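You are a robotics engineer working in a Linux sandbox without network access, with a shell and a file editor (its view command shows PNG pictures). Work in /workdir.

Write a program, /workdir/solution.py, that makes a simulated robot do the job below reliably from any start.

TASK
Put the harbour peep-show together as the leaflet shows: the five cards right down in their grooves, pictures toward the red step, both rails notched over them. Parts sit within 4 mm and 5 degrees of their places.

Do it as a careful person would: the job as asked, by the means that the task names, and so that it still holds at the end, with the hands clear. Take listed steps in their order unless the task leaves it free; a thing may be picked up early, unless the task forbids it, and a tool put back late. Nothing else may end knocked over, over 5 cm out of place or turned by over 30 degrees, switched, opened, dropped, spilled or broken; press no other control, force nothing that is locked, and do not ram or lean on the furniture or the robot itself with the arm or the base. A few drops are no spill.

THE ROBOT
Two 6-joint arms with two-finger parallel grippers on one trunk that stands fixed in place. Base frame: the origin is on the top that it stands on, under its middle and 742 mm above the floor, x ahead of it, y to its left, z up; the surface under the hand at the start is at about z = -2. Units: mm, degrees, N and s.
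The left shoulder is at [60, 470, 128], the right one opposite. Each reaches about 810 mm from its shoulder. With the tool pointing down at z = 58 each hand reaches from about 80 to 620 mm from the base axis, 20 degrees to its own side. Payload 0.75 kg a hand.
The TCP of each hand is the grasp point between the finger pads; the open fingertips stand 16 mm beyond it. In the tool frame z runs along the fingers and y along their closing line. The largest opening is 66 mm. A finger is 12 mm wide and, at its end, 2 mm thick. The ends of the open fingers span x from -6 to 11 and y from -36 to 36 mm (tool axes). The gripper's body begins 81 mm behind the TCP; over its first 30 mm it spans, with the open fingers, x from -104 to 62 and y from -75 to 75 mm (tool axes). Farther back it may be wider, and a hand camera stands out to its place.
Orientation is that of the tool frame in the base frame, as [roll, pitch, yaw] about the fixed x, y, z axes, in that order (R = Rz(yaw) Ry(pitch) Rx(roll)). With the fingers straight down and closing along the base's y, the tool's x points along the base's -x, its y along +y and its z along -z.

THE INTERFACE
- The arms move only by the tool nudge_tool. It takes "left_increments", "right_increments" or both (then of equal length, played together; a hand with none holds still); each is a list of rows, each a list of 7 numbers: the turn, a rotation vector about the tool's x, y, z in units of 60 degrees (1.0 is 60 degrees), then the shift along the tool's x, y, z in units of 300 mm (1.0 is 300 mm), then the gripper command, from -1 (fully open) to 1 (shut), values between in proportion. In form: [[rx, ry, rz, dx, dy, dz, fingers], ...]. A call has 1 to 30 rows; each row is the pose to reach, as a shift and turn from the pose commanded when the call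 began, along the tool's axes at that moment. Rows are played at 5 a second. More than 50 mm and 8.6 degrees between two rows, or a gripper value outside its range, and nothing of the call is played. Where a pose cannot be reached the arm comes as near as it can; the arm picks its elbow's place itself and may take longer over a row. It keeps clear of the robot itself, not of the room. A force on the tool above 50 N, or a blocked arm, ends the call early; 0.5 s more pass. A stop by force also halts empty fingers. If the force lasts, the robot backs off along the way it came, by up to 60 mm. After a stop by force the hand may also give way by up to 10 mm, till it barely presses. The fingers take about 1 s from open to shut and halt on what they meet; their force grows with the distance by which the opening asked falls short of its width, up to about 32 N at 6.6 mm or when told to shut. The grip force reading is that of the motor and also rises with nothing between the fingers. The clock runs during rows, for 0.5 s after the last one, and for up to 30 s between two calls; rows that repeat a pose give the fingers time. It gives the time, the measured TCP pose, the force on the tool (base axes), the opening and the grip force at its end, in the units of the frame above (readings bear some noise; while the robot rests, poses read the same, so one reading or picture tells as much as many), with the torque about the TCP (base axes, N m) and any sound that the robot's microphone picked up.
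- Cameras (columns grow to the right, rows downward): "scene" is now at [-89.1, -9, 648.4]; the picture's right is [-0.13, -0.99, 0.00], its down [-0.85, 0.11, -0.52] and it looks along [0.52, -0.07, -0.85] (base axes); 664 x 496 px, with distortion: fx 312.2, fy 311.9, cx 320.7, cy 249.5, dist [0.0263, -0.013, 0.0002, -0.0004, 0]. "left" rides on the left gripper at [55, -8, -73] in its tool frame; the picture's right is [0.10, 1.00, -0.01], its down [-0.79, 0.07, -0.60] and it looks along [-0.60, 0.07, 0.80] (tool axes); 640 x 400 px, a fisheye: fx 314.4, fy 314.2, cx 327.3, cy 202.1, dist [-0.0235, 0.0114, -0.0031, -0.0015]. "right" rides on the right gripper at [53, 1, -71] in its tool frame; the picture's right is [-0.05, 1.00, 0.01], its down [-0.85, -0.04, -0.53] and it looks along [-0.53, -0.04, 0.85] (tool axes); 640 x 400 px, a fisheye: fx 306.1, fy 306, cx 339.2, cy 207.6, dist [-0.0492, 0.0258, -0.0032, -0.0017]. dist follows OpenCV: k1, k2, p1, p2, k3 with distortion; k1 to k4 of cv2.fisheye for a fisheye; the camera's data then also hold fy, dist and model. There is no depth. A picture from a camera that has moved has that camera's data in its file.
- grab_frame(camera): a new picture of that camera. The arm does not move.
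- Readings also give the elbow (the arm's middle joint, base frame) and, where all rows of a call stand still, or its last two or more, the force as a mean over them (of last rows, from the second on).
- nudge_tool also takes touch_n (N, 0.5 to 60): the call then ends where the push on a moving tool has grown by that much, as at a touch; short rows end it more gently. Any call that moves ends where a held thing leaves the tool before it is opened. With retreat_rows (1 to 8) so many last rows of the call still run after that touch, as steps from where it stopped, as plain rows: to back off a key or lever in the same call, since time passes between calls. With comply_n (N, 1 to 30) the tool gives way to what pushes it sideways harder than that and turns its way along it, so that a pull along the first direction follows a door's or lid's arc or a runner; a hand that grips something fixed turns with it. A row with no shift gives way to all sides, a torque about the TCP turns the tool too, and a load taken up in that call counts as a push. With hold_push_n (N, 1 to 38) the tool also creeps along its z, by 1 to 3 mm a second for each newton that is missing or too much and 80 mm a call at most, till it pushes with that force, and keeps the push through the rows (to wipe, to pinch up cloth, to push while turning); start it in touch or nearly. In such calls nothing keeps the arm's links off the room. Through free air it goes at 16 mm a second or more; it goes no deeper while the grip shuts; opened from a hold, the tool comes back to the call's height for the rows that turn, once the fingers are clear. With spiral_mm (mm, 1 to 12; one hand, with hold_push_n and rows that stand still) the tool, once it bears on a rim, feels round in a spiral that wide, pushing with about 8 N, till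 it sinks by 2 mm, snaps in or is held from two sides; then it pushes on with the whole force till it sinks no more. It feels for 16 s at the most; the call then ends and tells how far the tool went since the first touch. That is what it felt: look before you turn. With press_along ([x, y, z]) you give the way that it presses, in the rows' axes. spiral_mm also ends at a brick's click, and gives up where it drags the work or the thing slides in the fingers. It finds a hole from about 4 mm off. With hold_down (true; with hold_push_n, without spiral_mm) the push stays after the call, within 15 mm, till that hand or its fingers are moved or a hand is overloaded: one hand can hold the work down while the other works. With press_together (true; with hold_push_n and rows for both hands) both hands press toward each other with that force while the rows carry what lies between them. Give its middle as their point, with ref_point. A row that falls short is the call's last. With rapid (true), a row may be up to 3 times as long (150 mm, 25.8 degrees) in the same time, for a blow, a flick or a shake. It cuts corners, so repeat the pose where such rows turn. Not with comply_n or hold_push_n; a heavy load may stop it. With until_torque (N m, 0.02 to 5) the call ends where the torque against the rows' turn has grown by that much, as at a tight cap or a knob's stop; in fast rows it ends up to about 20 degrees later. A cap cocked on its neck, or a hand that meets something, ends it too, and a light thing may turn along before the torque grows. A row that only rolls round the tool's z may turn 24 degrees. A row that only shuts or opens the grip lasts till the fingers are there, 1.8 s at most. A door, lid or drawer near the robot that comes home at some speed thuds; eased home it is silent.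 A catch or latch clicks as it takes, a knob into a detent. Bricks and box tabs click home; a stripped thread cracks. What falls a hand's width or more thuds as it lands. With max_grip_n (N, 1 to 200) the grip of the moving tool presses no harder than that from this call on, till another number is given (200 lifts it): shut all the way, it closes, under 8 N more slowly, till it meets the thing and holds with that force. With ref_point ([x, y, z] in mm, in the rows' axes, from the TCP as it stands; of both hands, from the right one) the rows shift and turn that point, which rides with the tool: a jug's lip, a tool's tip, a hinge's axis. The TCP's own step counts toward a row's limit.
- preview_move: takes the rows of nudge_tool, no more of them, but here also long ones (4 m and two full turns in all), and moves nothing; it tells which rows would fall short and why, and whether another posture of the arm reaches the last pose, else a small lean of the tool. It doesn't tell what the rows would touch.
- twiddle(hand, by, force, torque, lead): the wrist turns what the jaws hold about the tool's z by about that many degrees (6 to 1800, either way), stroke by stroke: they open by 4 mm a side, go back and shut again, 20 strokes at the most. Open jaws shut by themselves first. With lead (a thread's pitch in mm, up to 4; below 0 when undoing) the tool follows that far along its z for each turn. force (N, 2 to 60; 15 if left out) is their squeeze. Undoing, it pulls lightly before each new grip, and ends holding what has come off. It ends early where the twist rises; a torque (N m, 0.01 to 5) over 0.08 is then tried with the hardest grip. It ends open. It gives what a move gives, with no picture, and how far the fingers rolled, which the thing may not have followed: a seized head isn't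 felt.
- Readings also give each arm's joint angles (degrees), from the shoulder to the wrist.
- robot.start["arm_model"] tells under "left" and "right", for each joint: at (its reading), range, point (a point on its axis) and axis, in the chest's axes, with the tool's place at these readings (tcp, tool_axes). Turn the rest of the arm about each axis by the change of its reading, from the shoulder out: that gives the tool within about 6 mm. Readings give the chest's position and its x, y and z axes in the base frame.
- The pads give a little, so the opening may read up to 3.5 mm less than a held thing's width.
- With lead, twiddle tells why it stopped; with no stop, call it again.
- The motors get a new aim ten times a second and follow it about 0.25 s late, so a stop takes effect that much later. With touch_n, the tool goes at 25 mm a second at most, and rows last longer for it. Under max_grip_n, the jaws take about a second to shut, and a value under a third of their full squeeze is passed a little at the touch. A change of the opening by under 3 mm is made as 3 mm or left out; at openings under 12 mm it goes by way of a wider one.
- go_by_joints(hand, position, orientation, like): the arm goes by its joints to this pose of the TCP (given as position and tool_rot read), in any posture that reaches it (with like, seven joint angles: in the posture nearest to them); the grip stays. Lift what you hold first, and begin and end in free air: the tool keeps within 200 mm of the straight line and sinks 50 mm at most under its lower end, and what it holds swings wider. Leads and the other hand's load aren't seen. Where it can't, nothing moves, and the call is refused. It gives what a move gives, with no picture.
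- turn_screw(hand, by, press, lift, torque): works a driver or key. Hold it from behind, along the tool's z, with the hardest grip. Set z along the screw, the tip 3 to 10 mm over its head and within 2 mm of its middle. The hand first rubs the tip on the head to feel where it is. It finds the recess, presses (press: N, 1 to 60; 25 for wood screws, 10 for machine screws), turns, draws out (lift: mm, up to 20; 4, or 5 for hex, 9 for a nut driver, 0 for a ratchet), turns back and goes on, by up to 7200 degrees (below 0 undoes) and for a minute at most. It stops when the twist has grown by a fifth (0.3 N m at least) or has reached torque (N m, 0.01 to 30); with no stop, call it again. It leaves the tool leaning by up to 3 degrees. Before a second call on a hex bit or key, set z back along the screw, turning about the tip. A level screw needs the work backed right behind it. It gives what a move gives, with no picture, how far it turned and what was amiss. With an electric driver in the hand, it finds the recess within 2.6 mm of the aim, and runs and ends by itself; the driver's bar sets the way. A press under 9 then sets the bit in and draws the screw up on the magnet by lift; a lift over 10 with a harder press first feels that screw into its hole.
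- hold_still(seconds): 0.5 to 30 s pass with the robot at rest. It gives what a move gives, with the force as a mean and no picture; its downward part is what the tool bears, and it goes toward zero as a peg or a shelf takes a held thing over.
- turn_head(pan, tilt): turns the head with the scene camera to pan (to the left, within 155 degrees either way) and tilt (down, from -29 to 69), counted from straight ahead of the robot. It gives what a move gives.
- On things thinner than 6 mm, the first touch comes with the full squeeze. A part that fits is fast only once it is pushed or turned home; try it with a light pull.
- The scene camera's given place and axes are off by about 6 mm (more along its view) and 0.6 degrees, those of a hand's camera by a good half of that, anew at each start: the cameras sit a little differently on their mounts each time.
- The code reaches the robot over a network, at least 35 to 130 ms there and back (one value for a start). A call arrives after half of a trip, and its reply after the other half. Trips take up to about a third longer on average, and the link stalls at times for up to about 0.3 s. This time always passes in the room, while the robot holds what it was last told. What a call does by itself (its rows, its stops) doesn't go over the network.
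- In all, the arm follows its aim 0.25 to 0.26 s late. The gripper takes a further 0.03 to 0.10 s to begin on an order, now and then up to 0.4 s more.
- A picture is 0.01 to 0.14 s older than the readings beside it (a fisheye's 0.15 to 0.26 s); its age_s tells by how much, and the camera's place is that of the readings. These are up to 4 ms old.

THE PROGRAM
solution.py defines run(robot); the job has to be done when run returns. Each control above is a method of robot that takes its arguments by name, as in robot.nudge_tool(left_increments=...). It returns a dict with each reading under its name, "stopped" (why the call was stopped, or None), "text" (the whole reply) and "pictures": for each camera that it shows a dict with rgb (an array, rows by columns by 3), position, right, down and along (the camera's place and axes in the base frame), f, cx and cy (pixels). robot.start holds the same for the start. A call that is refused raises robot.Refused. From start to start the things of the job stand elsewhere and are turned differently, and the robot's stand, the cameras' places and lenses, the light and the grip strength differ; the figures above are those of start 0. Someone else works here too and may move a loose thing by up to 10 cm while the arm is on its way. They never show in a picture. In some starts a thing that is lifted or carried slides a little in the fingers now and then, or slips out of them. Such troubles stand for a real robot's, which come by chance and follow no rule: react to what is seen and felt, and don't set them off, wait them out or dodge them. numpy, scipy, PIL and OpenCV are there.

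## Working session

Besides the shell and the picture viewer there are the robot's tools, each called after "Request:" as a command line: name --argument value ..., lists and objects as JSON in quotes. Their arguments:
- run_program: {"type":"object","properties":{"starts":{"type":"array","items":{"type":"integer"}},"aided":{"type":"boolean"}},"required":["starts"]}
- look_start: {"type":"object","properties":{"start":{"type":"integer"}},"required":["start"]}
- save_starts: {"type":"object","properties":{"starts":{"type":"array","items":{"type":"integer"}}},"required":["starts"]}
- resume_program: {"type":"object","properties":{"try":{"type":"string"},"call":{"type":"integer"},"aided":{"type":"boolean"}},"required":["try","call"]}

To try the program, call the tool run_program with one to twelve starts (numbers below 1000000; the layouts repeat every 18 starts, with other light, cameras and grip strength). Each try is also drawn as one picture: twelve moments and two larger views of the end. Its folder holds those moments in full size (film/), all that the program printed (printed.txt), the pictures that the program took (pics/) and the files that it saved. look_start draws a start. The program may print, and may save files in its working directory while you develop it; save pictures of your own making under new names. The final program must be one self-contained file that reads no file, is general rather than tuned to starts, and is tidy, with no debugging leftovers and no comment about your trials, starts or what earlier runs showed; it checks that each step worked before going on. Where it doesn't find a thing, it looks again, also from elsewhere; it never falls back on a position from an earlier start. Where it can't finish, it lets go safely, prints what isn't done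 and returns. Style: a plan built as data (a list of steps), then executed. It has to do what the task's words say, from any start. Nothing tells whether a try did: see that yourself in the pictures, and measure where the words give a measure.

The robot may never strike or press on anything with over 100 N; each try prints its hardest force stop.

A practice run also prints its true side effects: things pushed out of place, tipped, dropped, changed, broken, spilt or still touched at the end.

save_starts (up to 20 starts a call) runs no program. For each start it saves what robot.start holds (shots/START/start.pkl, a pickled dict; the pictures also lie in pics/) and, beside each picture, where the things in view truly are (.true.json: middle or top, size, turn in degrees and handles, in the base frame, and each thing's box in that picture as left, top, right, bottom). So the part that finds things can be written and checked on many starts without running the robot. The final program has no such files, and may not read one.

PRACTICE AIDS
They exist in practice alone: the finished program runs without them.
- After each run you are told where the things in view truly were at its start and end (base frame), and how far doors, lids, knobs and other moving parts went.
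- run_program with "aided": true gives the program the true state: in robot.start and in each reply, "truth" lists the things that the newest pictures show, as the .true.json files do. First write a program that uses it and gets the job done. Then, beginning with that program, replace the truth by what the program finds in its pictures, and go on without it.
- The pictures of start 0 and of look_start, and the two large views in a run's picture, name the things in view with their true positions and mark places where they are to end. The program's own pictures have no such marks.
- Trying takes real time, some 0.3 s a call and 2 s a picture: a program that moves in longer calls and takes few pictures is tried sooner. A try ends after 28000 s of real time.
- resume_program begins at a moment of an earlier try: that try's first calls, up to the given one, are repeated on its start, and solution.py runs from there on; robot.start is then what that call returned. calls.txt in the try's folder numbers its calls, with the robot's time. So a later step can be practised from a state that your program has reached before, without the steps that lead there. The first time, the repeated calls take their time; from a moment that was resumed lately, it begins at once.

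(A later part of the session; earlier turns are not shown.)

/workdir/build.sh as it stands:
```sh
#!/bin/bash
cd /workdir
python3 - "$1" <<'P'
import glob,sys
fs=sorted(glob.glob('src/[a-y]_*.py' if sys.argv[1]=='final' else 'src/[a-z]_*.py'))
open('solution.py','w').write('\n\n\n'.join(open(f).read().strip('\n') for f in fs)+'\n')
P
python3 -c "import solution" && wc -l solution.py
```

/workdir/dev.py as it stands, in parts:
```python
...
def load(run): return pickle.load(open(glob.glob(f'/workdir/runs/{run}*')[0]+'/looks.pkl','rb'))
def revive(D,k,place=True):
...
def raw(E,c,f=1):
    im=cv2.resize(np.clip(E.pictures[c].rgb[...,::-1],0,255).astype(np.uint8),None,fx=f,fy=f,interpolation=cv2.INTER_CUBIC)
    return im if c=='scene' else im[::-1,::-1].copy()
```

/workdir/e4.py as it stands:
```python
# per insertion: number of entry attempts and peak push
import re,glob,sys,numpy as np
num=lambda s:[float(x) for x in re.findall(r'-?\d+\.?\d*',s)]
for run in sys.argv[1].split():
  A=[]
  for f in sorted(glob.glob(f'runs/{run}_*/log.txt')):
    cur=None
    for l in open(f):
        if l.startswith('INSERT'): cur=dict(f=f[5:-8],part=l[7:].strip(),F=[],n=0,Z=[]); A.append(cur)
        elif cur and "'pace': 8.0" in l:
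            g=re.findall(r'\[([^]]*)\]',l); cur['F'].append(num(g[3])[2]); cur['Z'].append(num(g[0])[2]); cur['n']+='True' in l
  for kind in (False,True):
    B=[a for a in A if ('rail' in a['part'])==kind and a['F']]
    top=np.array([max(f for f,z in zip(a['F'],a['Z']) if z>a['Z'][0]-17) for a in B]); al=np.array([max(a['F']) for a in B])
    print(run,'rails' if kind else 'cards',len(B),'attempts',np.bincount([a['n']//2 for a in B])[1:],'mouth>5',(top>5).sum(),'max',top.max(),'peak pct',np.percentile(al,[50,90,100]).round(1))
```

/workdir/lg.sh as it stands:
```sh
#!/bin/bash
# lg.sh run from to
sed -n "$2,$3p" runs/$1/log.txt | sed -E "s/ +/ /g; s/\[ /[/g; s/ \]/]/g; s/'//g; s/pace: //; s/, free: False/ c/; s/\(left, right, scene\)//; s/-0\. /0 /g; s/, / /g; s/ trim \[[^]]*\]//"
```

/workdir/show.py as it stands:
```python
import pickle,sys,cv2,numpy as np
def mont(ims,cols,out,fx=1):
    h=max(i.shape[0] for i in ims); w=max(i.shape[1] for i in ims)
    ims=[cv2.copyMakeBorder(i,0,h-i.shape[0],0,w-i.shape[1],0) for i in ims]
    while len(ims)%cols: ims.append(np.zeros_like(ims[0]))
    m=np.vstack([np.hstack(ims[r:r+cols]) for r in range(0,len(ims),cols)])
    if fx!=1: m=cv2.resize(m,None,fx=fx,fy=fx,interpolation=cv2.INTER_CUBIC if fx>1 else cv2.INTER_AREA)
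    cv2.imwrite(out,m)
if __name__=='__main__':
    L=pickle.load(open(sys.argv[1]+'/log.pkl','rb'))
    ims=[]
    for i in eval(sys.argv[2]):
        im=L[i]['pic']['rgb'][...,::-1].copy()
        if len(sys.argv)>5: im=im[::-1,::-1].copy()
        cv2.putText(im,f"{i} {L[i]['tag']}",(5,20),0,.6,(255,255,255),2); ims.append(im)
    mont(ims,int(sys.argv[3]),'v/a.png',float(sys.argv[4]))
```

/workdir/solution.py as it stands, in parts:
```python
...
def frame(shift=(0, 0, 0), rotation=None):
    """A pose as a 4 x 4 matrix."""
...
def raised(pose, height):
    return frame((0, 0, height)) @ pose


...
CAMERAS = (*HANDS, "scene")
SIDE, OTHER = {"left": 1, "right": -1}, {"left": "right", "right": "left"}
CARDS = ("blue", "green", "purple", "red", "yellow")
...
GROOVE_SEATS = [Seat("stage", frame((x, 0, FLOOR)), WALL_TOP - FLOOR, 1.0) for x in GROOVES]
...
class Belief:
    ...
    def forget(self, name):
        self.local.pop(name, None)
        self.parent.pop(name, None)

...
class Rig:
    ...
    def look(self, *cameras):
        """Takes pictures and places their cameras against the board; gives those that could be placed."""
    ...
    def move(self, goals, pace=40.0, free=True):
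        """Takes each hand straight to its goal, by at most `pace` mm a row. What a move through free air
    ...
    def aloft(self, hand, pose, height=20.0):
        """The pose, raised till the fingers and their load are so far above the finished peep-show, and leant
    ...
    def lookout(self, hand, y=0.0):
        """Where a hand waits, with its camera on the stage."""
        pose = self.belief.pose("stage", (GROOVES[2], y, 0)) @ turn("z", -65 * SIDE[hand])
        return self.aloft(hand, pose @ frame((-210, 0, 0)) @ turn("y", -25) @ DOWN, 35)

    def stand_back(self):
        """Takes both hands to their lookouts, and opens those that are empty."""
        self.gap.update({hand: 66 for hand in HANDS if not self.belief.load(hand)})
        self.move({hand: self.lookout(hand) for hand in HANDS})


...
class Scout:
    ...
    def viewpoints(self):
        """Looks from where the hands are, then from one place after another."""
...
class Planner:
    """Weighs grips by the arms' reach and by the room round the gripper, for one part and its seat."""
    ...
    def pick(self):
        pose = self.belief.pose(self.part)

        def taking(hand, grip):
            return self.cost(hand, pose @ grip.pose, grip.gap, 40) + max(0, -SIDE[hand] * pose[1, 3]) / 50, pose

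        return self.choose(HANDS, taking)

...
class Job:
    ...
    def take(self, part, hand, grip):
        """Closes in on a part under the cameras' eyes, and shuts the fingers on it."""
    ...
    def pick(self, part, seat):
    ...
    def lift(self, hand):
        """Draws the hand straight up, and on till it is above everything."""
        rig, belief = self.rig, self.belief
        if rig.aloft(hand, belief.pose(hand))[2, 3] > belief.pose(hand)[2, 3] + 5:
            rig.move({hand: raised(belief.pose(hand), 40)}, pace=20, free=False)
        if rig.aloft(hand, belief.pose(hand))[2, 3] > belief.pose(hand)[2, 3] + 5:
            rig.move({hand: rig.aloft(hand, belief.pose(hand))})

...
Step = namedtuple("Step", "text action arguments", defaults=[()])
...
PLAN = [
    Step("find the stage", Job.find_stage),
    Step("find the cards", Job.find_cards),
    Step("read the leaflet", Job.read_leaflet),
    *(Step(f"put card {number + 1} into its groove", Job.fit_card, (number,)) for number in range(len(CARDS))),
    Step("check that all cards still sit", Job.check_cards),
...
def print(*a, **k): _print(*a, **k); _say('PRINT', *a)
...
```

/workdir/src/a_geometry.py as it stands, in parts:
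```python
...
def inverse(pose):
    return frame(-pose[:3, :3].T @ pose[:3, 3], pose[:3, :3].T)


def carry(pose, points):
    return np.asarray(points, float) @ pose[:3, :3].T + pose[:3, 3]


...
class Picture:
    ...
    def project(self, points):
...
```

Request:
run_program --starts '[0,3,6,7,30,61,9,11,12,13,14,16]'

```text
start 0: the program ran to its end; ended at 416 s after 388 calls; force stops 0; side effects: none; picture: runs/022_start0/film.png
truly, at the start (base frame, mm): yellow sky card middle [402.0, -212.0, 65.0], turned -85.0 degrees; green hills card middle [175.0, 179.0, 56.0], turned -85.0 degrees; red houses card middle [363.0, 206.0, 59.0], turned -85.0 degrees; blue boat card middle [297.0, -212.0, 61.0], turned -85.0 degrees; purple curtain card middle [270.0, 171.0, 65.0], turned -85.0 degrees; notched rail middle [248.0, -230.0, 24.0], turned -19.0 degrees; notched rail middle [142.0, -235.0, 22.0], turned -117.0 degrees; grooved stage middle [231.0, -23.0, 34.0], turned -85.0 degrees; peep-show board middle [289.0, -18.0, 16.0], turned -85.0 degrees; peep-show leaflet middle [558.0, 6.0, 131.0], turned -87.0 degrees; sap green pigment jar middle [735.0, 184.0, 190.0], turned 107.0 degrees; round brush middle [753.0, -101.0, 246.0], turned 48.0 degrees; round brush middle [758.0, -48.0, 238.0], turned 48.0 degrees
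truly, at the end (base frame, mm): yellow sky card middle [289.0, -17.0, 76.0], turned -85.0 degrees; green hills card middle [263.0, -18.0, 68.0], turned -85.0 degrees; red houses card middle [236.0, -21.0, 70.0], turned -85.0 degrees; blue boat card middle [210.0, -25.0, 73.0], turned -85.0 degrees; purple curtain card middle [184.0, -27.0, 76.0], turned -85.0 degrees; notched rail middle [241.0, -72.0, 127.0], turned -85.0 degrees; notched rail middle [232.0, 26.0, 127.0], turned -84.0 degrees; grooved stage middle [231.0, -23.0, 34.0], turned -85.0 degrees; peep-show board middle [289.0, -18.0, 16.0], turned -85.0 degrees
The peep-show is together.
cpu 90 looks 83

start 3: the program ran to its end; ended at 414 s after 374 calls; force stops 0; side effects: none; picture: runs/022_start3/film.png
truly, at the start (base frame, mm): yellow sky card middle [450.0, -294.0, 67.0], turned -91.0 degrees; green hills card middle [262.0, 126.0, 58.0], turned -91.0 degrees; red houses card middle [455.0, 133.0, 61.0], turned -91.0 degrees; blue boat card middle [344.0, -283.0, 63.0], turned -91.0 degrees; purple curtain card middle [360.0, 108.0, 67.0], turned -91.0 degrees; notched rail middle [282.0, -304.0, 25.0], turned -179.0 degrees; notched rail middle [133.0, -273.0, 12.0], turned -59.0 degrees; grooved stage middle [297.0, -84.0, 35.0], turned -91.0 degrees; peep-show board middle [356.0, -85.0, 17.0], turned -91.0 degrees; peep-show leaflet middle [626.0, -88.0, 131.0], turned -91.0 degrees; yellow t-shirt middle [377.0, -712.0, 35.0], its own corners (two of the hem, then the upper outer ends) [[315.0, -716.0, 4.0], [369.0, -717.0, 5.0], [409.0, -814.0, 4.0], [325.0, -641.0, 4.0]], the middle of its top edge [469.0, -726.0, 7.0], 20% lying open; round brush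 middle [775.0, -206.0, 247.0], turned -2.0 degrees; round brush middle [805.0, -251.0, 254.0], turned -2.0 degrees; shirt tray middle [373.0, -725.0, 29.0], turned -91.0 degrees; grey stoneware pot middle [812.0, -212.0, 196.0], turned -2.0 degrees; round brush middle [818.0, -176.0, 239.0], turned -2.0 degrees
truly, at the end (base frame, mm): yellow sky card middle [357.0, -83.0, 78.0], turned -91.0 degrees; green hills card middle [330.0, -81.0, 69.0], turned -90.0 degrees; red houses card middle [303.0, -81.0, 72.0], turned -90.0 degrees; blue boat card middle [276.0, -83.0, 74.0], turned -91.0 degrees; purple curtain card middle [249.0, -83.0, 78.0], turned -91.0 degrees; notched rail middle [303.0, -133.0, 130.0], turned -91.0 degrees; notched rail middle [304.0, -33.0, 130.0], turned -91.0 degrees; grooved stage middle [297.0, -83.0, 35.0], turned -91.0 degrees; peep-show board middle [356.0, -85.0, 17.0], turned -91.0 degrees
The peep-show is together.
cpu 83 looks 80

start 6: the program ran to its end; ended at 410 s after 395 calls; force stops 0; side effects: none; picture: runs/022_start6/film.png
truly, at the start (base frame, mm): yellow sky card middle [450.0, -251.0, 61.0], turned -92.0 degrees; green hills card middle [274.0, 159.0, 52.0], turned -92.0 degrees; red houses card middle [461.0, 162.0, 55.0], turned -92.0 degrees; blue boat card middle [347.0, -239.0, 57.0], turned -92.0 degrees; purple curtain card middle [369.0, 140.0, 61.0], turned -92.0 degrees; notched rail middle [296.0, -237.0, 21.0], turned 177.0 degrees; notched rail middle [180.0, -209.0, 9.0], turned -2.0 degrees; grooved stage middle [305.0, -46.0, 30.0], turned -92.0 degrees; peep-show board middle [362.0, -47.0, 13.0], turned -92.0 degrees; peep-show leaflet middle [632.0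, -55.0, 128.0], turned -92.0 degrees
truly, at the end (base frame, mm): yellow sky card middle [364.0, -48.0, 72.0], turned -92.0 degrees; green hills card middle [338.0, -44.0, 64.0], turned -92.0 degrees; red houses card middle [311.0, -44.0, 66.0], turned -92.0 degrees; blue boat card middle [285.0, -45.0, 68.0], turned -92.0 degrees; purple curtain card middle [259.0, -44.0, 72.0], turned -92.0 degrees; notched rail middle [310.0, -94.0, 122.0], turned -92.0 degrees; notched rail middle [312.0, 2.0, 122.0], turned -92.0 degrees; grooved stage middle [305.0, -45.0, 30.0], turned -92.0 degrees; peep-show board middle [362.0, -47.0, 13.0], turned -92.0 degrees
[yel 5][sec 4]The peep-show is together.
cpu 83 looks 83

start 7: the program ran to its end; ended at 377 s after 367 calls; force stops 0; side effects: none; picture: runs/022_start7/film.png
truly, at the start (base frame, mm): yellow sky card middle [457.0, -233.0, 63.0], turned -84.0 degrees; green hills card middle [233.0, 147.0, 55.0], turned -84.0 degrees; red houses card middle [416.0, 174.0, 57.0], turned -84.0 degrees; blue boat card middle [355.0, -234.0, 59.0], turned -84.0 degrees; purple curtain card middle [326.0, 140.0, 63.0], turned -84.0 degrees; notched rail middle [302.0, -238.0, 24.0], turned -167.0 degrees; notched rail middle [218.0, -254.0, 24.0], turned -40.0 degrees; grooved stage middle [289.0, -50.0, 33.0], turned -84.0 degrees; peep-show board middle [345.0, -44.0, 16.0], turned -84.0 degrees; peep-show leaflet middle [612.0, 64.0, 131.0], turned -84.0 degrees
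truly, at the end (base frame, mm): yellow sky card middle [347.0, -45.0, 74.0], turned -84.0 degrees; green hills card middle [320.0, -45.0, 66.0], turned -84.0 degrees; red houses card middle [295.0, -47.0, 68.0], turned -84.0 degrees; blue boat card middle [269.0, -52.0, 71.0], turned -84.0 degrees; purple curtain card middle [244.0, -54.0, 74.0], turned -84.0 degrees; notched rail middle [300.0, -97.0, 124.0], turned 95.0 degrees; notched rail middle [290.0, -1.0, 124.0], turned -85.0 degrees; grooved stage middle [289.0, -50.0, 33.0], turned -84.0 degrees; peep-show board middle [345.0, -44.0, 16.0], turned -84.0 degrees; peep-show leaflet middle [612.0, 64.0, 131.0], turned -84.0 degrees
[yel 3]The peep-show is together.
cpu 85 looks 79

start 30: the program ran to its end; ended at 425 s after 395 calls; force stops 0; side effects: none; picture: runs/022_start30/film.png
truly, at the start (base frame, mm): yellow sky card middle [394.0, -225.0, 63.0], turned -85.0 degrees; green hills card middle [174.0, 164.0, 54.0], turned -85.0 degrees; red houses card middle [360.0, 189.0, 57.0], turned -85.0 degrees; blue boat card middle [291.0, -224.0, 59.0], turned -85.0 degrees; purple curtain card middle [270.0, 156.0, 63.0], turned -85.0 degrees; notched rail middle [227.0, -255.0, 23.0], turned -164.0 degrees; notched rail middle [128.0, -265.0, 18.0], turned 72.0 degrees; peep-show board middle [284.0, -31.0, 15.0], turned -85.0 degrees; grooved stage middle [227.0, -36.0, 32.0], turned -85.0 degrees; peep-show leaflet middle [553.0, -9.0, 129.0], turned -85.0 degrees; round brush middle [719.0, -142.0, 236.0], turned 17.0 degrees
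truly, at the end (base frame, mm): yellow sky card middle [286.0, -32.0, 74.0], turned -85.0 degrees; green hills card middle [259.0, -32.0, 65.0], turned -85.0 degrees; red houses card middle [233.0, -35.0, 68.0], turned -85.0 degrees; blue boat card middle [207.0, -39.0, 70.0], turned -85.0 degrees; purple curtain card middle [181.0, -41.0, 74.0], turned -85.0 degrees; notched rail middle [237.0, -85.0, 124.0], turned 95.0 degrees; notched rail middle [229.0, 13.0, 124.0], turned -85.0 degrees; grooved stage middle [227.0, -37.0, 32.0], turned -85.0 degrees; peep-show board middle [284.0, -31.0, 15.0], turned -85.0 degrees
Could not notch the right rail over the cards: a move ended early (stopped in row 6 (right hand): the held thing left the tool; the commanded pose is now the measured one).
The peep-show is together.
cpu 88 looks 84

start 61: the program ran to its end; ended at 380 s after 374 calls; force stops 0; side effects: none; picture: runs/022_start61/film.png
truly, at the start (base frame, mm): yellow sky card middle [457.0, -233.0, 63.0], turned -84.0 degrees; green hills card middle [233.0, 147.0, 55.0], turned -84.0 degrees; red houses card middle [416.0, 174.0, 57.0], turned -84.0 degrees; blue boat card middle [355.0, -234.0, 59.0], turned -84.0 degrees; purple curtain card middle [326.0, 140.0, 63.0], turned -84.0 degrees; notched rail middle [302.0, -238.0, 24.0], turned -167.0 degrees; notched rail middle [218.0, -254.0, 24.0], turned -40.0 degrees; grooved stage middle [289.0, -50.0, 33.0], turned -84.0 degrees; peep-show board middle [345.0, -44.0, 16.0], turned -84.0 degrees; peep-show leaflet middle [612.0, 64.0, 131.0], turned -84.0 degrees
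truly, at the end (base frame, mm): yellow sky card middle [346.0, -44.0, 74.0], turned -84.0 degrees; green hills card middle [320.0, -44.0, 66.0], turned -85.0 degrees; red houses card middle [295.0, -47.0, 68.0], turned -85.0 degrees; blue boat card middle [269.0, -52.0, 71.0], turned -84.0 degrees; purple curtain card middle [243.0, -54.0, 74.0], turned -85.0 degrees; notched rail middle [300.0, -97.0, 124.0], turned 96.0 degrees; notched rail middle [290.0, -2.0, 124.0], turned -84.0 degrees; grooved stage middle [289.0, -50.0, 33.0], turned -84.0 degrees; peep-show board middle [345.0, -44.0, 16.0], turned -84.0 degrees; peep-show leaflet middle [612.0, 64.0, 131.0], turned -84.0 degrees
[yel 3][gre 4]The peep-show is together.
cpu 83 looks 81

start 9: the program ran to its end; ended at 432 s after 390 calls; force stops 0; side effects: none; picture: runs/022_start9/film.png
truly, at the start (base frame, mm): yellow sky card middle [388.0, -208.0, 58.0], turned -86.0 degrees; green hills card middle [164.0, 191.0, 49.0], turned -86.0 degrees; red houses card middle [355.0, 215.0, 52.0], turned -86.0 degrees; blue boat card middle [282.0, -207.0, 54.0], turned -86.0 degrees; purple curtain card middle [260.0, 181.0, 58.0], turned -86.0 degrees; notched rail middle [212.0, -239.0, 17.0], turned 13.0 degrees; notched rail middle [84.0, -191.0, 4.0], turned -22.0 degrees; grooved stage middle [218.0, -14.0, 27.0], turned -86.0 degrees; peep-show board middle [276.0, -10.0, 9.0], turned -86.0 degrees; peep-show leaflet middle [553.0, 15.0, 123.0], turned -85.0 degrees; round brush middle [709.0, -70.0, 228.0], turned -1.0 degrees; sap green pigment jar middle [731.0, 140.0, 184.0], turned 139.0 degrees; round brush middle [737.0, -109.0, 235.0], turned -1.0 degrees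; grey stoneware pot middle [742.0, -75.0, 182.0], turned -1.0 degrees; round brush middle [747.0, -42.0, 221.0], turned -1.0 degrees
truly, at the end (base frame, mm): yellow sky card middle [277.0, -9.0, 70.0], turned -86.0 degrees; green hills card middle [250.0, -9.0, 61.0], turned -85.0 degrees; red houses card middle [224.0, -11.0, 64.0], turned -85.0 degrees; blue boat card middle [197.0, -15.0, 66.0], turned -85.0 degrees; purple curtain card middle [170.0, -17.0, 70.0], turned -85.0 degrees; notched rail middle [228.0, -63.0, 121.0], turned 94.0 degrees; notched rail middle [220.0, 36.0, 121.0], turned 94.0 degrees; grooved stage middle [218.0, -14.0, 27.0], turned -86.0 degrees; peep-show board middle [276.0, -10.0, 9.0], turned -86.0 degrees
Could not put card 2 into its groove: a move ended early (stopped in row 7 (left hand): the held thing left the tool; the commanded pose is now the measured one).
[gre 6][gre 4][red 3]The peep-show is together.
cpu 89 looks 84

start 11: the program ran to its end; ended at 381 s after 368 calls; force stops 0; side effects: none; picture: runs/022_start11/film.png
truly, at the start (base frame, mm): yellow sky card middle [422.0, -229.0, 62.0], turned -89.0 degrees; green hills card middle [232.0, 169.0, 54.0], turned -89.0 degrees; red houses card middle [417.0, 179.0, 57.0], turned -89.0 degrees; blue boat card middle [320.0, -221.0, 59.0], turned -89.0 degrees; purple curtain card middle [324.0, 154.0, 63.0], turned -89.0 degrees; notched rail middle [243.0, -217.0, 23.0], turned 3.0 degrees; notched rail middle [123.0, -255.0, 10.0], turned 160.0 degrees; grooved stage middle [271.0, -32.0, 32.0], turned -89.0 degrees; peep-show board middle [327.0, -31.0, 15.0], turned -89.0 degrees; peep-show leaflet middle [594.0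, -99.0, 130.0], turned -89.0 degrees; round brush middle [765.0, -170.0, 247.0], turned 32.0 degrees
truly, at the end (base frame, mm): yellow sky card middle [329.0, -32.0, 74.0], turned -89.0 degrees; green hills card middle [303.0, -30.0, 65.0], turned -89.0 degrees; red houses card middle [277.0, -31.0, 68.0], turned -89.0 degrees; blue boat card middle [251.0, -33.0, 70.0], turned -90.0 degrees; purple curtain card middle [225.0, -33.0, 74.0], turned -89.0 degrees; notched rail middle [278.0, -80.0, 123.0], turned -89.0 degrees; notched rail middle [277.0, 16.0, 123.0], turned -89.0 degrees; grooved stage middle [271.0, -32.0, 32.0], turned -89.0 degrees; peep-show board middle [327.0, -31.0, 15.0], turned -89.0 degrees; peep-show leaflet middle [594.0, -99.0, 130.0], turned -89.0 degrees
The peep-show is together.
cpu 81 looks 79

start 12: the program ran to its end; ended at 423 s after 375 calls; force stops 0; side effects: none; picture: runs/022_start12/film.png
truly, at the start (base frame, mm): yellow sky card middle [394.0, -225.0, 63.0], turned -85.0 degrees; green hills card middle [174.0, 164.0, 54.0], turned -85.0 degrees; red houses card middle [360.0, 189.0, 57.0], turned -85.0 degrees; blue boat card middle [291.0, -224.0, 59.0], turned -85.0 degrees; purple curtain card middle [270.0, 156.0, 63.0], turned -85.0 degrees; notched rail middle [227.0, -255.0, 23.0], turned -164.0 degrees; notched rail middle [128.0, -265.0, 18.0], turned 72.0 degrees; peep-show board middle [284.0, -31.0, 15.0], turned -85.0 degrees; grooved stage middle [227.0, -36.0, 32.0], turned -85.0 degrees; peep-show leaflet middle [553.0, -9.0, 129.0], turned -85.0 degrees; round brush middle [720.0, -142.0, 236.0], turned 17.0 degrees; round brush middle [759.0, -172.0, 243.0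], turned 17.0 degrees; grey stoneware pot middle [754.0, -136.0, 189.0], turned 17.0 degrees; round brush middle [749.0, -103.0, 229.0], turned 17.0 degrees
truly, at the end (base frame, mm): yellow sky card middle [285.0, -31.0, 74.0], turned -85.0 degrees; green hills card middle [259.0, -31.0, 65.0], turned -85.0 degrees; red houses card middle [233.0, -34.0, 68.0], turned -85.0 degrees; blue boat card middle [206.0, -38.0, 70.0], turned -85.0 degrees; purple curtain card middle [180.0, -40.0, 74.0], turned -85.0 degrees; notched rail middle [237.0, -84.0, 124.0], turned 95.0 degrees; notched rail middle [228.0, 13.0, 124.0], turned -85.0 degrees; grooved stage middle [227.0, -36.0, 32.0], turned -85.0 degrees; peep-show board middle [284.0, -31.0, 15.0], turned -85.0 degrees
The peep-show is together.
cpu 83 looks 80

start 13: the program ran to its end; ended at 458 s after 430 calls; force stops 0; side effects: none; picture: runs/022_start13/film.png
truly, at the start (base frame, mm): yellow sky card middle [423.0, -270.0, 68.0], turned -97.0 degrees; green hills card middle [278.0, 176.0, 59.0], turned -97.0 degrees; red houses card middle [475.0, 162.0, 62.0], turned -97.0 degrees; blue boat card middle [317.0, -248.0, 64.0], turned -97.0 degrees; purple curtain card middle [375.0, 148.0, 68.0], turned -97.0 degrees; notched rail middle [264.0, -257.0, 26.0], turned 160.0 degrees; notched rail middle [129.0, -195.0, 20.0], turned 125.0 degrees; grooved stage middle [291.0, -41.0, 36.0], turned -97.0 degrees; peep-show board middle [350.0, -48.0, 18.0], turned -97.0 degrees; peep-show leaflet middle [618.0, -80.0, 132.0], turned -97.0 degrees
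truly, at the end (base frame, mm): yellow sky card middle [352.0, -48.0, 80.0], turned -97.0 degrees; green hills card middle [325.0, -42.0, 71.0], turned -97.0 degrees; red houses card middle [297.0, -39.0, 74.0], turned -97.0 degrees; blue boat card middle [269.0, -39.0, 76.0], turned -97.0 degrees; purple curtain card middle [242.0, -35.0, 80.0], turned -97.0 degrees; notched rail middle [291.0, -92.0, 133.0], turned -97.0 degrees; notched rail middle [302.0, 9.0, 133.0], turned -96.0 degrees; grooved stage middle [291.0, -41.0, 36.0], turned -97.0 degrees; peep-show board middle [350.0, -48.0, 18.0], turned -97.0 degrees
Could not notch the left rail over the cards: a move ended early (stopped in row 7 (right hand): the held thing left the tool; the commanded pose is now the measured one).
The peep-show is together.
cpu 98 looks 90

start 14: the program ran to its end; ended at 416 s after 371 calls; force stops 0; side effects: none; picture: runs/022_start14/film.png
truly, at the start (base frame, mm): yellow sky card middle [377.0, -266.0, 63.0], turned -92.0 degrees; green hills card middle [200.0, 156.0, 54.0], turned -92.0 degrees; red houses card middle [392.0, 158.0, 57.0], turned -92.0 degrees; blue boat card middle [272.0, -253.0, 59.0], turned -92.0 degrees; purple curtain card middle [294.0, 136.0, 63.0], turned -92.0 degrees; notched rail middle [198.0, -276.0, 22.0], turned 169.0 degrees; notched rail middle [82.0, -277.0, 16.0], turned 77.0 degrees; peep-show board middle [288.0, -56.0, 14.0], turned -92.0 degrees; grooved stage middle [230.0, -54.0, 32.0], turned -92.0 degrees; peep-show leaflet middle [558.0, -66.0, 128.0], turned -92.0 degrees; round brush middle [768.0, -234.0, 252.0], turned -52.0 degrees; round brush middle [782.0, -181.0, 244.0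], turned -52.0 degrees; grey stoneware pot middle [802.0, -214.0, 193.0], turned -52.0 degrees; round brush middle [820.0, -244.0, 229.0], turned -52.0 degrees; round brush middle [834.0, -195.0, 237.0], turned -52.0 degrees; yellow t-shirt middle [295.0, -683.0, 32.0], its own corners (two of the hem, then the upper outer ends) [[233.0, -686.0, 1.0], [287.0, -688.0, 1.0], [325.0, -786.0, 1.0], [244.0, -611.0, 1.0]], the middle of its top edge [386.0, -700.0, 4.0], 20% lying open
truly, at the end (base frame, mm): yellow sky card middle [289.0, -56.0, 74.0], turned -92.0 degrees; green hills card middle [262.0, -52.0, 66.0], turned -92.0 degrees; red houses card middle [235.0, -52.0, 69.0], turned -92.0 degrees; blue boat card middle [209.0, -53.0, 71.0], turned -92.0 degrees; purple curtain card middle [182.0, -52.0, 74.0], turned -92.0 degrees; notched rail middle [233.0, -104.0, 126.0], turned 88.0 degrees; notched rail middle [237.0, -4.0, 126.0], turned 88.0 degrees; grooved stage middle [230.0, -54.0, 32.0], turned -92.0 degrees; peep-show board middle [288.0, -56.0, 14.0], turned -92.0 degrees
[fir 4]The peep-show is together.
cpu 84 looks 79

start 16: the program ran to its end; ended at 409 s after 380 calls; force stops 0; side effects: none; picture: runs/022_start16/film.png
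truly, at the start (base frame, mm): yellow sky card middle [401.0, -198.0, 61.0], turned -87.0 degrees; green hills card middle [187.0, 209.0, 53.0], turned -87.0 degrees; red houses card middle [379.0, 227.0, 56.0], turned -87.0 degrees; blue boat card middle [295.0, -194.0, 58.0], turned -87.0 degrees; purple curtain card middle [285.0, 197.0, 61.0], turned -87.0 degrees; notched rail middle [249.0, -195.0, 20.0], turned 179.0 degrees; notched rail middle [166.0, -171.0, 20.0], turned 151.0 degrees; grooved stage middle [235.0, 1.0, 30.0], turned -87.0 degrees; peep-show board middle [294.0, 4.0, 12.0], turned -87.0 degrees; peep-show leaflet middle [569.0, -55.0, 126.0], turned -86.0 degrees; round brush middle [723.0, -112.0, 231.0], turned -32.0 degrees; round brush middle [727.0, -161.0, 238.0], turned -32.0 degrees; grey stoneware pot middle [749.0, -134.0, 185.0], turned -32.0 degrees; sap green pigment jar middle [736.0, 160.0, 184.0], turned 163.0 degrees; round brush middle [771.0, -109.0, 224.0], turned -32.0 degrees; round brush middle [774.0, -154.0, 217.0], turned -32.0 degrees
truly, at the end (base frame, mm): yellow sky card middle [295.0, 5.0, 73.0], turned -87.0 degrees; green hills card middle [268.0, 6.0, 64.0], turned -87.0 degrees; red houses card middle [241.0, 3.0, 67.0], turned -87.0 degrees; blue boat card middle [214.0, 0.0, 69.0], turned -87.0 degrees; purple curtain card middle [187.0, -1.0, 73.0], turned -87.0 degrees; notched rail middle [238.0, 52.0, 124.0], turned 93.0 degrees; notched rail middle [244.0, -48.0, 124.0], turned -87.0 degrees; grooved stage middle [235.0, 1.0, 30.0], turned -87.0 degrees; peep-show board middle [294.0, 4.0, 12.0], turned -87.0 degrees; peep-show leaflet middle [569.0, -55.0, 126.0], turned -86.0 degrees
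The peep-show is together.
cpu 83 looks 80
```

```bash
cd /workdir && python e4.py 022; for s in 9 13 30; do echo "== $s"; n=$(grep -n "left the tool" runs/022_start$s/log.txt | head -1 | cut -d: -f1); ./lg.sh 022_start$s $((n-3)) $((n+1)) | cut -c1-330; done;  n=$(grep -n "left the tool" runs/022_start9/log.txt | head -1 | cut -d: -f1); ./lg.sh 022_start9 $((n+3)) $((n+16)) | cut -c1-150
```

```text
022 cards 60 attempts [55  4  1] mouth>5 0 max 4.9 peak pct [ 3.8  8.7 12.7]
022 rails 24 attempts [24] mouth>5 0 max 4.5 peak pct [ 9.8 14.1 14.7]
== 9
 mv t89 l [169. 188. 104.] err [-0.4 0.1 -0.5] [-0.2 0.3 0.] F [0.7 -0.8 2.6] o 32.9 {15 c}
 grip left 0 -> 2.2 33.2 [-0.3 -0.2 0.3 -0.2 -0.1 0.1]
 mv t92 l [168. 188. 143.] err [-0.1 0.5 2.3] [-0.9 -0.4 0.1] F [0.5 -0.6 -3.2] o 2.2 {20 c}
 !! 94.7 stopped in row 7 (left hand): the held thing left the tool; the commanded pose is now the measured one [stopped in row 7 (left hand): the held thing left the tool; the commanded pose is now the measured one]
 mv t95 l [168. 188. 256.] err [-1.4 0 -0.4] [-0.2 -0.1 -0.4] F [-1.1 0.8 -1.5] o 0.0 
== 13
 mv t360 r [136. -184. 37.] err [0.9 -1.2 0.8] [-0.1 -0.2 0.2] F [0.3 0.5 3.1] o 41.8 {15 c}
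 grip right 0 -> 10.7 33.3 [0.5 0.1 1.9 0 0.1 -0.1]
 mv t363 r [137. -185. 76.] err [-0.5 -0.9 1.1] [0.4 0. 0.1] F [-0.2 0.7 -4.9] o 10.7 {20 c}
 !! 365.7 stopped in row 7 (right hand): the held thing left the tool; the commanded pose is now the measured one [stopped in row 7 (right hand): the held thing left the tool; the commanded pose is now the measured one]
 mv t366 r [136. -186. 204.] err [-1.9 -2.2 -4.6] [0.5 0.3 0.3] F [-0.4 1.4 1.1] o 0.0 
== 30
 al first rail 0.99 [-0.3 0.1 -0.3 0.2 0.6 0.]
 mv t299 r [224. -241. 34.] err [-0.7 -0.7 -0.6] [0. 0.2 -0.] F [-1.5 0.7 2.0] o 40.9 {15 c}
 grip right 0 -> 10.6 23.2 [-0.1 0.2 0.4 -0.1 0. 0.1]
 !! 303.2 stopped in row 6 (right hand): the held thing left the tool; the commanded pose is now the measured one [stopped in row 6 (right hand): the held thing left the tool; the commanded pose is now the measured one]
 mv t303 r [223. -242. 73.] err [-0.1 -1.3 2.2] [0.4 0.1 -0.3] F [1.0 -0.8 -0.7] o 0.0 {20 c}
 mv t97 l [124. 169. 286.] err [-0.7 0.2 0.1] [0. -0.1 -0.4] F [0.9 -4.5 3.0] o 0.0 
 mv t97 r [149. -211. 184.] err [-0.8 -1.2 4.3] [1.1 -0.4 -0.3] F [0.4 3.2 1.2] o 66.1 
 LOOK 20  | r:r 0.90 0.0 | l:s 0.84 1.5 | r:s 0.76 1.3 | s:s 0.76 0.2
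 al green 0.12 [2.1 0.7 2.1 -1.2 -1.9 -0.8]
 al green 0.14 [1.4 8.4 12.8 -3.6 -0.8 -0.7]
 al green 0.14 [1.7 12. 11.2 -7.4 -1.1 -1.]
 LOOK 21  | r:r 0.90 0.0 | l:s 0.81 0.0 | r:s 0.77 0.1 | s:s 0.77 0.1
 al green 0.46 [2. 3.7 0.9 0.7 2.1 0.3]
 al green 0.65 [1.3 -17.2 1.1 2.1 2.6 -1.4]
 al green 0.25 [-1.4 -2.4 -0.8 0.1 -2.3 0.8]
CHOOSE green left [0. -2.9 102.6 122. 122. -10.7] [3. 33. 0.2 100.] [170.2 173.8 3.8 2. 2.6 2.3]
 mv t103 l [177. 176. 179.] err [1. 0.4 -4.4] [0.4 0.4 0.7] F [0.4 -0.1 2.3] o 32.9 
 mv t103 r [149. -210. 184.] err [0 -1.4 -5.2] [-0.6 0.3 0.2] F [-1.9 -3.0 -2.1] o 66.1 
 mv t105 l [177. 176. 165.] err [0.5 0.1 -0.2] [0.1 0.1 -0.1] F [1.4 0.7 2.9] o 32.9 
```

```bash
cd /workdir && cp solution.py good_debug_022.py && ./build.sh final && cp solution.py good_final_022.py && rm -rf src_022 && cp -r src src_022 && cat > exp3.py <<'EOF'

# ================================================================ experiment (development only)
def _dropall(s):
    rig, b = s.rig, s.belief
    rng = np.random.default_rng(int(abs(b.pose('stage')[:3, 3]).sum() * 100))
    for part in rng.permutation(CARDS):
        part = str(part)
        hand, grip, pose = Planner(rig, part, GROOVE_SEATS[2]).pick()
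        rig.gap.update({hand: grip.gap, OTHER[hand]: 66})
        rig.move({hand: rig.aloft(hand, pose @ grip.pose @ frame((0, 0, -60)), 30), OTHER[hand]: rig.lookout(OTHER[hand])})
        try: s.take(part, hand, grip)
        except Trouble: print('skip', part); s.lift(hand); continue
        rig.move({hand: raised(b.pose(hand), 40)}, pace=20, free=False)
        rig.move({hand: raised(b.pose(hand), 8)}, pace=20)
        rig.grip(hand, 8); b.forget(part); s.lift(hand)
        rig.stand_back(); rig.look(*CAMERAS)
    for _ in s.scout.viewpoints(): pass
    rig.stand_back(); rig.look(*CAMERAS)
PLAN[2:] = [Step('drop', _dropall)]
EOF
./build.sh && cat exp3.py >> solution.py && python -c "import solution"; cat dev.py
```

```text
1477 solution.py
1565 solution.py
import os; os.environ["OMP_NUM_THREADS"]=os.environ["OPENBLAS_NUM_THREADS"]="1"
import glob,pickle,time,json,copy,sys
for f in sorted(glob.glob('/workdir/src/[a-y]_*.py')): exec(compile(open(f).read(),f,'exec'))
from show import mont
np.set_printoptions(precision=2, suppress=True, linewidth=200)
BOARDS=pickle.load(open('/workdir/boards.pkl','rb'))
def board_true(s):
    b=BOARDS[s%18]; return frame(b[:3])@turn('z',b[3]+.15), b[4]*.95
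def six(T): return np.r_[T[:3,3],np.degrees(vector_of(T))]
def reading(r,h): return frame(r[h+'_position'],Rotation.from_euler('xyz',r[h+'_tool_rot'],degrees=True).as_matrix())
def overlay(eyes,cam,f=2,names=None):
    pic=eyes.pictures[cam]; im=cv2.resize(np.clip(pic.rgb[...,::-1],0,255).astype(np.uint8),None,fx=f,fy=f,interpolation=cv2.INTER_CUBIC)
    for o in eyes.outlines([cam],names or [n for n in eyes.shapes if n in eyes.belief.local]):
        o.match(eyes.belief,2); uv=o.linear(eyes.belief)[0]; ok=abs(o.misses(uv))<np.hypot(1,.4*o.zoom)
        for u,k in zip((uv+.5)*f-.5,ok): cv2.circle(im,(int(u[0]*16),int(u[1]*16)),12,(255,255,0) if k else (255,0,255),-1,cv2.LINE_AA,4)
    return im if cam=='scene' else im[::-1,::-1].copy()
def load(run): return pickle.load(open(glob.glob(f'/workdir/runs/{run}*')[0]+'/looks.pkl','rb'))
def revive(D,k,place=True):
    l=D['looks'][k]; ch={h:Chain(D['start'],h) for h in HANDS}; B=Belief(ch); vars(B).update(copy.deepcopy(l['belief'])); E=Eyes(B)
    for h in HANDS: E.shapes[h]=hand_shape(l['opening'][h])
    E.pictures={c:Picture(dict(d,rgb=cv2.imdecode(d['rgb'],1))) for c,d in l['pics'].items()}
    if place and 'stage' in B.local:
        for h in HANDS:
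            if h in E.pictures and l['gap'][h]>25: E.align([h],[h],.7)
        E.q={c:E.align([c],['board','stage'],.4) for c in E.pictures}
    return E
def raw(E,c,f=1):
    im=cv2.resize(np.clip(E.pictures[c].rgb[...,::-1],0,255).astype(np.uint8),None,fx=f,fy=f,interpolation=cv2.INTER_CUBIC)
    return im if c=='scene' else im[::-1,::-1].copy()
```

Request:
run_program --starts '[1,2,5,8,13,15]'

```text
start 1: the program ran to its end; ended at 127 s after 120 calls; force stops 0; side effects: none; picture: runs/023_start1/film.png
truly, at the start (base frame, mm): yellow sky card middle [409.0, -236.0, 63.0], turned -89.0 degrees; green hills card middle [208.0, 174.0, 55.0], turned -89.0 degrees; red houses card middle [399.0, 187.0, 57.0], turned -89.0 degrees; blue boat card middle [303.0, -229.0, 59.0], turned -89.0 degrees; purple curtain card middle [303.0, 159.0, 63.0], turned -89.0 degrees; notched rail middle [206.0, -202.0, 22.0], turned 144.0 degrees; notched rail middle [108.0, -237.0, 9.0], turned -38.0 degrees; peep-show board middle [308.0, -32.0, 14.0], turned -89.0 degrees; grooved stage middle [250.0, -34.0, 32.0], turned -89.0 degrees; peep-show leaflet middle [576.0, -51.0, 129.0], turned -89.0 degrees
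truly, at the end (base frame, mm): yellow sky card middle [408.0, -242.0, 63.0], turned -89.0 degrees; green hills card middle [208.0, 174.0, 54.0], turned -89.0 degrees; red houses card middle [401.0, 183.0, 57.0], turned -89.0 degrees; blue boat card middle [231.0, -228.0, 30.0], turned -95.0 degrees; purple curtain card middle [304.0, 164.0, 63.0], turned -89.0 degrees; notched rail middle [206.0, -202.0, 22.0], turned 144.0 degrees; notched rail middle [108.0, -237.0, 9.0], turned -38.0 degrees; grooved stage middle [250.0, -34.0, 32.0], turned -89.0 degrees; peep-show board middle [308.0, -32.0, 14.0], turned -89.0 degrees; peep-show leaflet middle [576.0, -51.0, 129.0], turned -89.0 degrees
The peep-show is together.
cpu 18 looks 24

start 2: the program ran to its end; ended at 137 s after 120 calls; force stops 0; side effects: none; picture: runs/023_start2/film.png
truly, at the start (base frame, mm): yellow sky card middle [399.0, -297.0, 66.0], turned -95.0 degrees; green hills card middle [242.0, 135.0, 57.0], turned -95.0 degrees; red houses card middle [435.0, 128.0, 60.0], turned -95.0 degrees; blue boat card middle [294.0, -278.0, 62.0], turned -95.0 degrees; purple curtain card middle [335.0, 110.0, 66.0], turned -95.0 degrees; notched rail middle [210.0, -298.0, 24.0], turned 13.0 degrees; notched rail middle [90.0, -206.0, 11.0], turned -59.0 degrees; grooved stage middle [261.0, -77.0, 34.0], turned -95.0 degrees; peep-show board middle [320.0, -82.0, 16.0], turned -95.0 degrees; peep-show leaflet middle [589.0, -105.0, 131.0], turned -95.0 degrees; round brush middle [782.0, -233.0, 239.0], turned 20.0 degrees; round brush middle [824.0, -261.0, 246.0], turned 20.0 degrees; round brush middle [809.0, -192.0, 232.0], turned 20.0 degrees; grey stoneware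 pot middle [816.0, -225.0, 191.0], turned 20.0 degrees; round brush middle [848.0, -218.0, 225.0], turned 20.0 degrees
truly, at the end (base frame, mm): yellow sky card middle [401.0, -289.0, 66.0], turned -95.0 degrees; green hills card middle [242.0, 135.0, 57.0], turned -95.0 degrees; red houses card middle [434.0, 129.0, 60.0], turned -95.0 degrees; blue boat card middle [295.0, -282.0, 62.0], turned -95.0 degrees; purple curtain card middle [337.0, 108.0, 66.0], turned -95.0 degrees; notched rail middle [210.0, -298.0, 24.0], turned 13.0 degrees; notched rail middle [90.0, -206.0, 11.0], turned -59.0 degrees; grooved stage middle [261.0, -77.0, 34.0], turned -95.0 degrees; peep-show board middle [320.0, -82.0, 16.0], turned -95.0 degrees
The peep-show is together.
cpu 18 looks 24

start 5: the program ran to its end; ended at 132 s after 120 calls; force stops 0; side effects: none; picture: runs/023_start5/film.png
truly, at the start (base frame, mm): yellow sky card middle [406.0, -220.0, 58.0], turned -85.0 degrees; green hills card middle [175.0, 182.0, 50.0], turned -85.0 degrees; red houses card middle [368.0, 208.0, 52.0], turned -85.0 degrees; blue boat card middle [299.0, -220.0, 55.0], turned -85.0 degrees; purple curtain card middle [272.0, 173.0, 58.0], turned -85.0 degrees; notched rail middle [238.0, -252.0, 17.0], turned -6.0 degrees; notched rail middle [178.0, -209.0, 17.0], turned 29.0 degrees; grooved stage middle [231.0, -26.0, 27.0], turned -85.0 degrees; peep-show board middle [290.0, -20.0, 9.0], turned -85.0 degrees; peep-show leaflet middle [568.0, -20.0, 123.0], turned -85.0 degrees; round brush middle [735.0, -194.0, 251.0], turned -51.0 degrees; round brush middle [749.0, -139.0, 243.0], turned -51.0 degrees
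truly, at the end (base frame, mm): yellow sky card middle [354.0, -218.0, 28.0], turned -85.0 degrees; green hills card middle [176.0, 178.0, 50.0], turned -85.0 degrees; red houses card middle [369.0, 207.0, 52.0], turned -85.0 degrees; blue boat card middle [298.0, -223.0, 55.0], turned -85.0 degrees; purple curtain card middle [273.0, 173.0, 58.0], turned -85.0 degrees; notched rail middle [238.0, -252.0, 17.0], turned -6.0 degrees; notched rail middle [178.0, -209.0, 17.0], turned 29.0 degrees; grooved stage middle [231.0, -26.0, 27.0], turned -85.0 degrees; peep-show board middle [290.0, -20.0, 9.0], turned -85.0 degrees
The peep-show is together.
cpu 18 looks 24

start 8: the program ran to its end; ended at 130 s after 120 calls; force stops 0; side effects: none; picture: runs/023_start8/film.png
truly, at the start (base frame, mm): yellow sky card middle [391.0, -283.0, 60.0], turned -96.0 degrees; green hills card middle [248.0, 139.0, 52.0], turned -96.0 degrees; red houses card middle [435.0, 128.0, 54.0], turned -96.0 degrees; blue boat card middle [291.0, -263.0, 57.0], turned -96.0 degrees; purple curtain card middle [338.0, 113.0, 60.0], turned -96.0 degrees; notched rail middle [235.0, -259.0, 20.0], turned 176.0 degrees; notched rail middle [130.0, -275.0, 17.0], turned -116.0 degrees; grooved stage middle [263.0, -67.0, 30.0], turned -96.0 degrees; peep-show board middle [320.0, -73.0, 12.0], turned -96.0 degrees; peep-show leaflet middle [589.0, -69.0, 127.0], turned -97.0 degrees
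truly, at the end (base frame, mm): yellow sky card middle [391.0, -284.0, 60.0], turned -96.0 degrees; green hills card middle [247.0, 138.0, 52.0], turned -96.0 degrees; red houses card middle [434.0, 135.0, 67.0], turned -97.0 degrees; blue boat card middle [288.0, -266.0, 57.0], turned -96.0 degrees; purple curtain card middle [341.0, 113.0, 60.0], turned -96.0 degrees; notched rail middle [235.0, -259.0, 20.0], turned 176.0 degrees; notched rail middle [130.0, -275.0, 17.0], turned -116.0 degrees; grooved stage middle [263.0, -67.0, 30.0], turned -96.0 degrees; peep-show board middle [320.0, -73.0, 12.0], turned -96.0 degrees; peep-show leaflet middle [589.0, -69.0, 127.0], turned -97.0 degrees
The peep-show is together.
cpu 17 looks 24

start 13: the program ran to its end; ended at 128 s after 120 calls; force stops 0; side effects: none; picture: runs/023_start13/film.png
truly, at the start (base frame, mm): yellow sky card middle [423.0, -270.0, 68.0], turned -97.0 degrees; green hills card middle [278.0, 176.0, 59.0], turned -97.0 degrees; red houses card middle [475.0, 162.0, 62.0], turned -97.0 degrees; blue boat card middle [317.0, -248.0, 64.0], turned -97.0 degrees; purple curtain card middle [375.0, 148.0, 68.0], turned -97.0 degrees; notched rail middle [264.0, -257.0, 26.0], turned 160.0 degrees; notched rail middle [129.0, -195.0, 20.0], turned 125.0 degrees; grooved stage middle [291.0, -41.0, 36.0], turned -97.0 degrees; peep-show board middle [350.0, -48.0, 18.0], turned -97.0 degrees; peep-show leaflet middle [618.0, -80.0, 132.0], turned -97.0 degrees
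truly, at the end (base frame, mm): yellow sky card middle [423.0, -271.0, 68.0], turned -97.0 degrees; green hills card middle [278.0, 176.0, 59.0], turned -97.0 degrees; red houses card middle [474.0, 164.0, 62.0], turned -97.0 degrees; blue boat card middle [316.0, -253.0, 64.0], turned -97.0 degrees; purple curtain card middle [372.0, 146.0, 68.0], turned -97.0 degrees; notched rail middle [264.0, -257.0, 26.0], turned 160.0 degrees; notched rail middle [129.0, -195.0, 20.0], turned 125.0 degrees; grooved stage middle [291.0, -41.0, 36.0], turned -97.0 degrees; peep-show board middle [350.0, -48.0, 18.0], turned -97.0 degrees
The peep-show is together.
cpu 19 looks 24

start 15: the program ran to its end; ended at 134 s after 122 calls; force stops 0; side effects: none; picture: runs/023_start15/film.png
truly, at the start (base frame, mm): yellow sky card middle [427.0, -243.0, 61.0], turned -91.0 degrees; green hills card middle [250.0, 164.0, 53.0], turned -91.0 degrees; red houses card middle [437.0, 168.0, 56.0], turned -91.0 degrees; blue boat card middle [324.0, -231.0, 58.0], turned -91.0 degrees; purple curtain card middle [342.0, 145.0, 61.0], turned -91.0 degrees; notched rail middle [279.0, -231.0, 22.0], turned 170.0 degrees; notched rail middle [142.0, -234.0, 2.0], turned -11.0 degrees; grooved stage middle [281.0, -40.0, 31.0], turned -91.0 degrees; peep-show board middle [338.0, -41.0, 14.0], turned -91.0 degrees; peep-show leaflet middle [612.0, -60.0, 129.0], turned -93.0 degrees
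truly, at the end (base frame, mm): yellow sky card middle [427.0, -243.0, 61.0], turned -91.0 degrees; green hills card middle [288.0, 162.0, 47.0], turned -91.0 degrees; red houses card middle [436.0, 166.0, 56.0], turned -91.0 degrees; blue boat card middle [324.0, -230.0, 58.0], turned -91.0 degrees; purple curtain card middle [345.0, 148.0, 61.0], turned -91.0 degrees; notched rail middle [279.0, -231.0, 22.0], turned 170.0 degrees; notched rail middle [142.0, -234.0, 2.0], turned -11.0 degrees; grooved stage middle [281.0, -40.0, 31.0], turned -91.0 degrees; peep-show board middle [338.0, -41.0, 14.0], turned -91.0 degrees
The peep-show is together.
cpu 18 looks 25
```

```bash
cd /workdir && python - <<'EOF'
from dev import *
ims=[]
for s,P in ((1,(231,-228,30)),(5,(354,-218,28)),(8,(434,135,67)),(15,(288,162,47))):
    D=load(f'023_start{s}'+('' if s!=1 else '/../023_start1')); E=revive(D,len(D['looks'])-1,False)
    uv=E.pictures['scene'].project(carry(inverse(E.belief.pose('scene camera')),P))
    ims.append(cv2.getRectSubPix(raw(E,'scene',2.5),(400,400),tuple(map(float,uv*2.5))))
mont(ims,4,'v/a.png')
EOF
```

```text
(no output)
```

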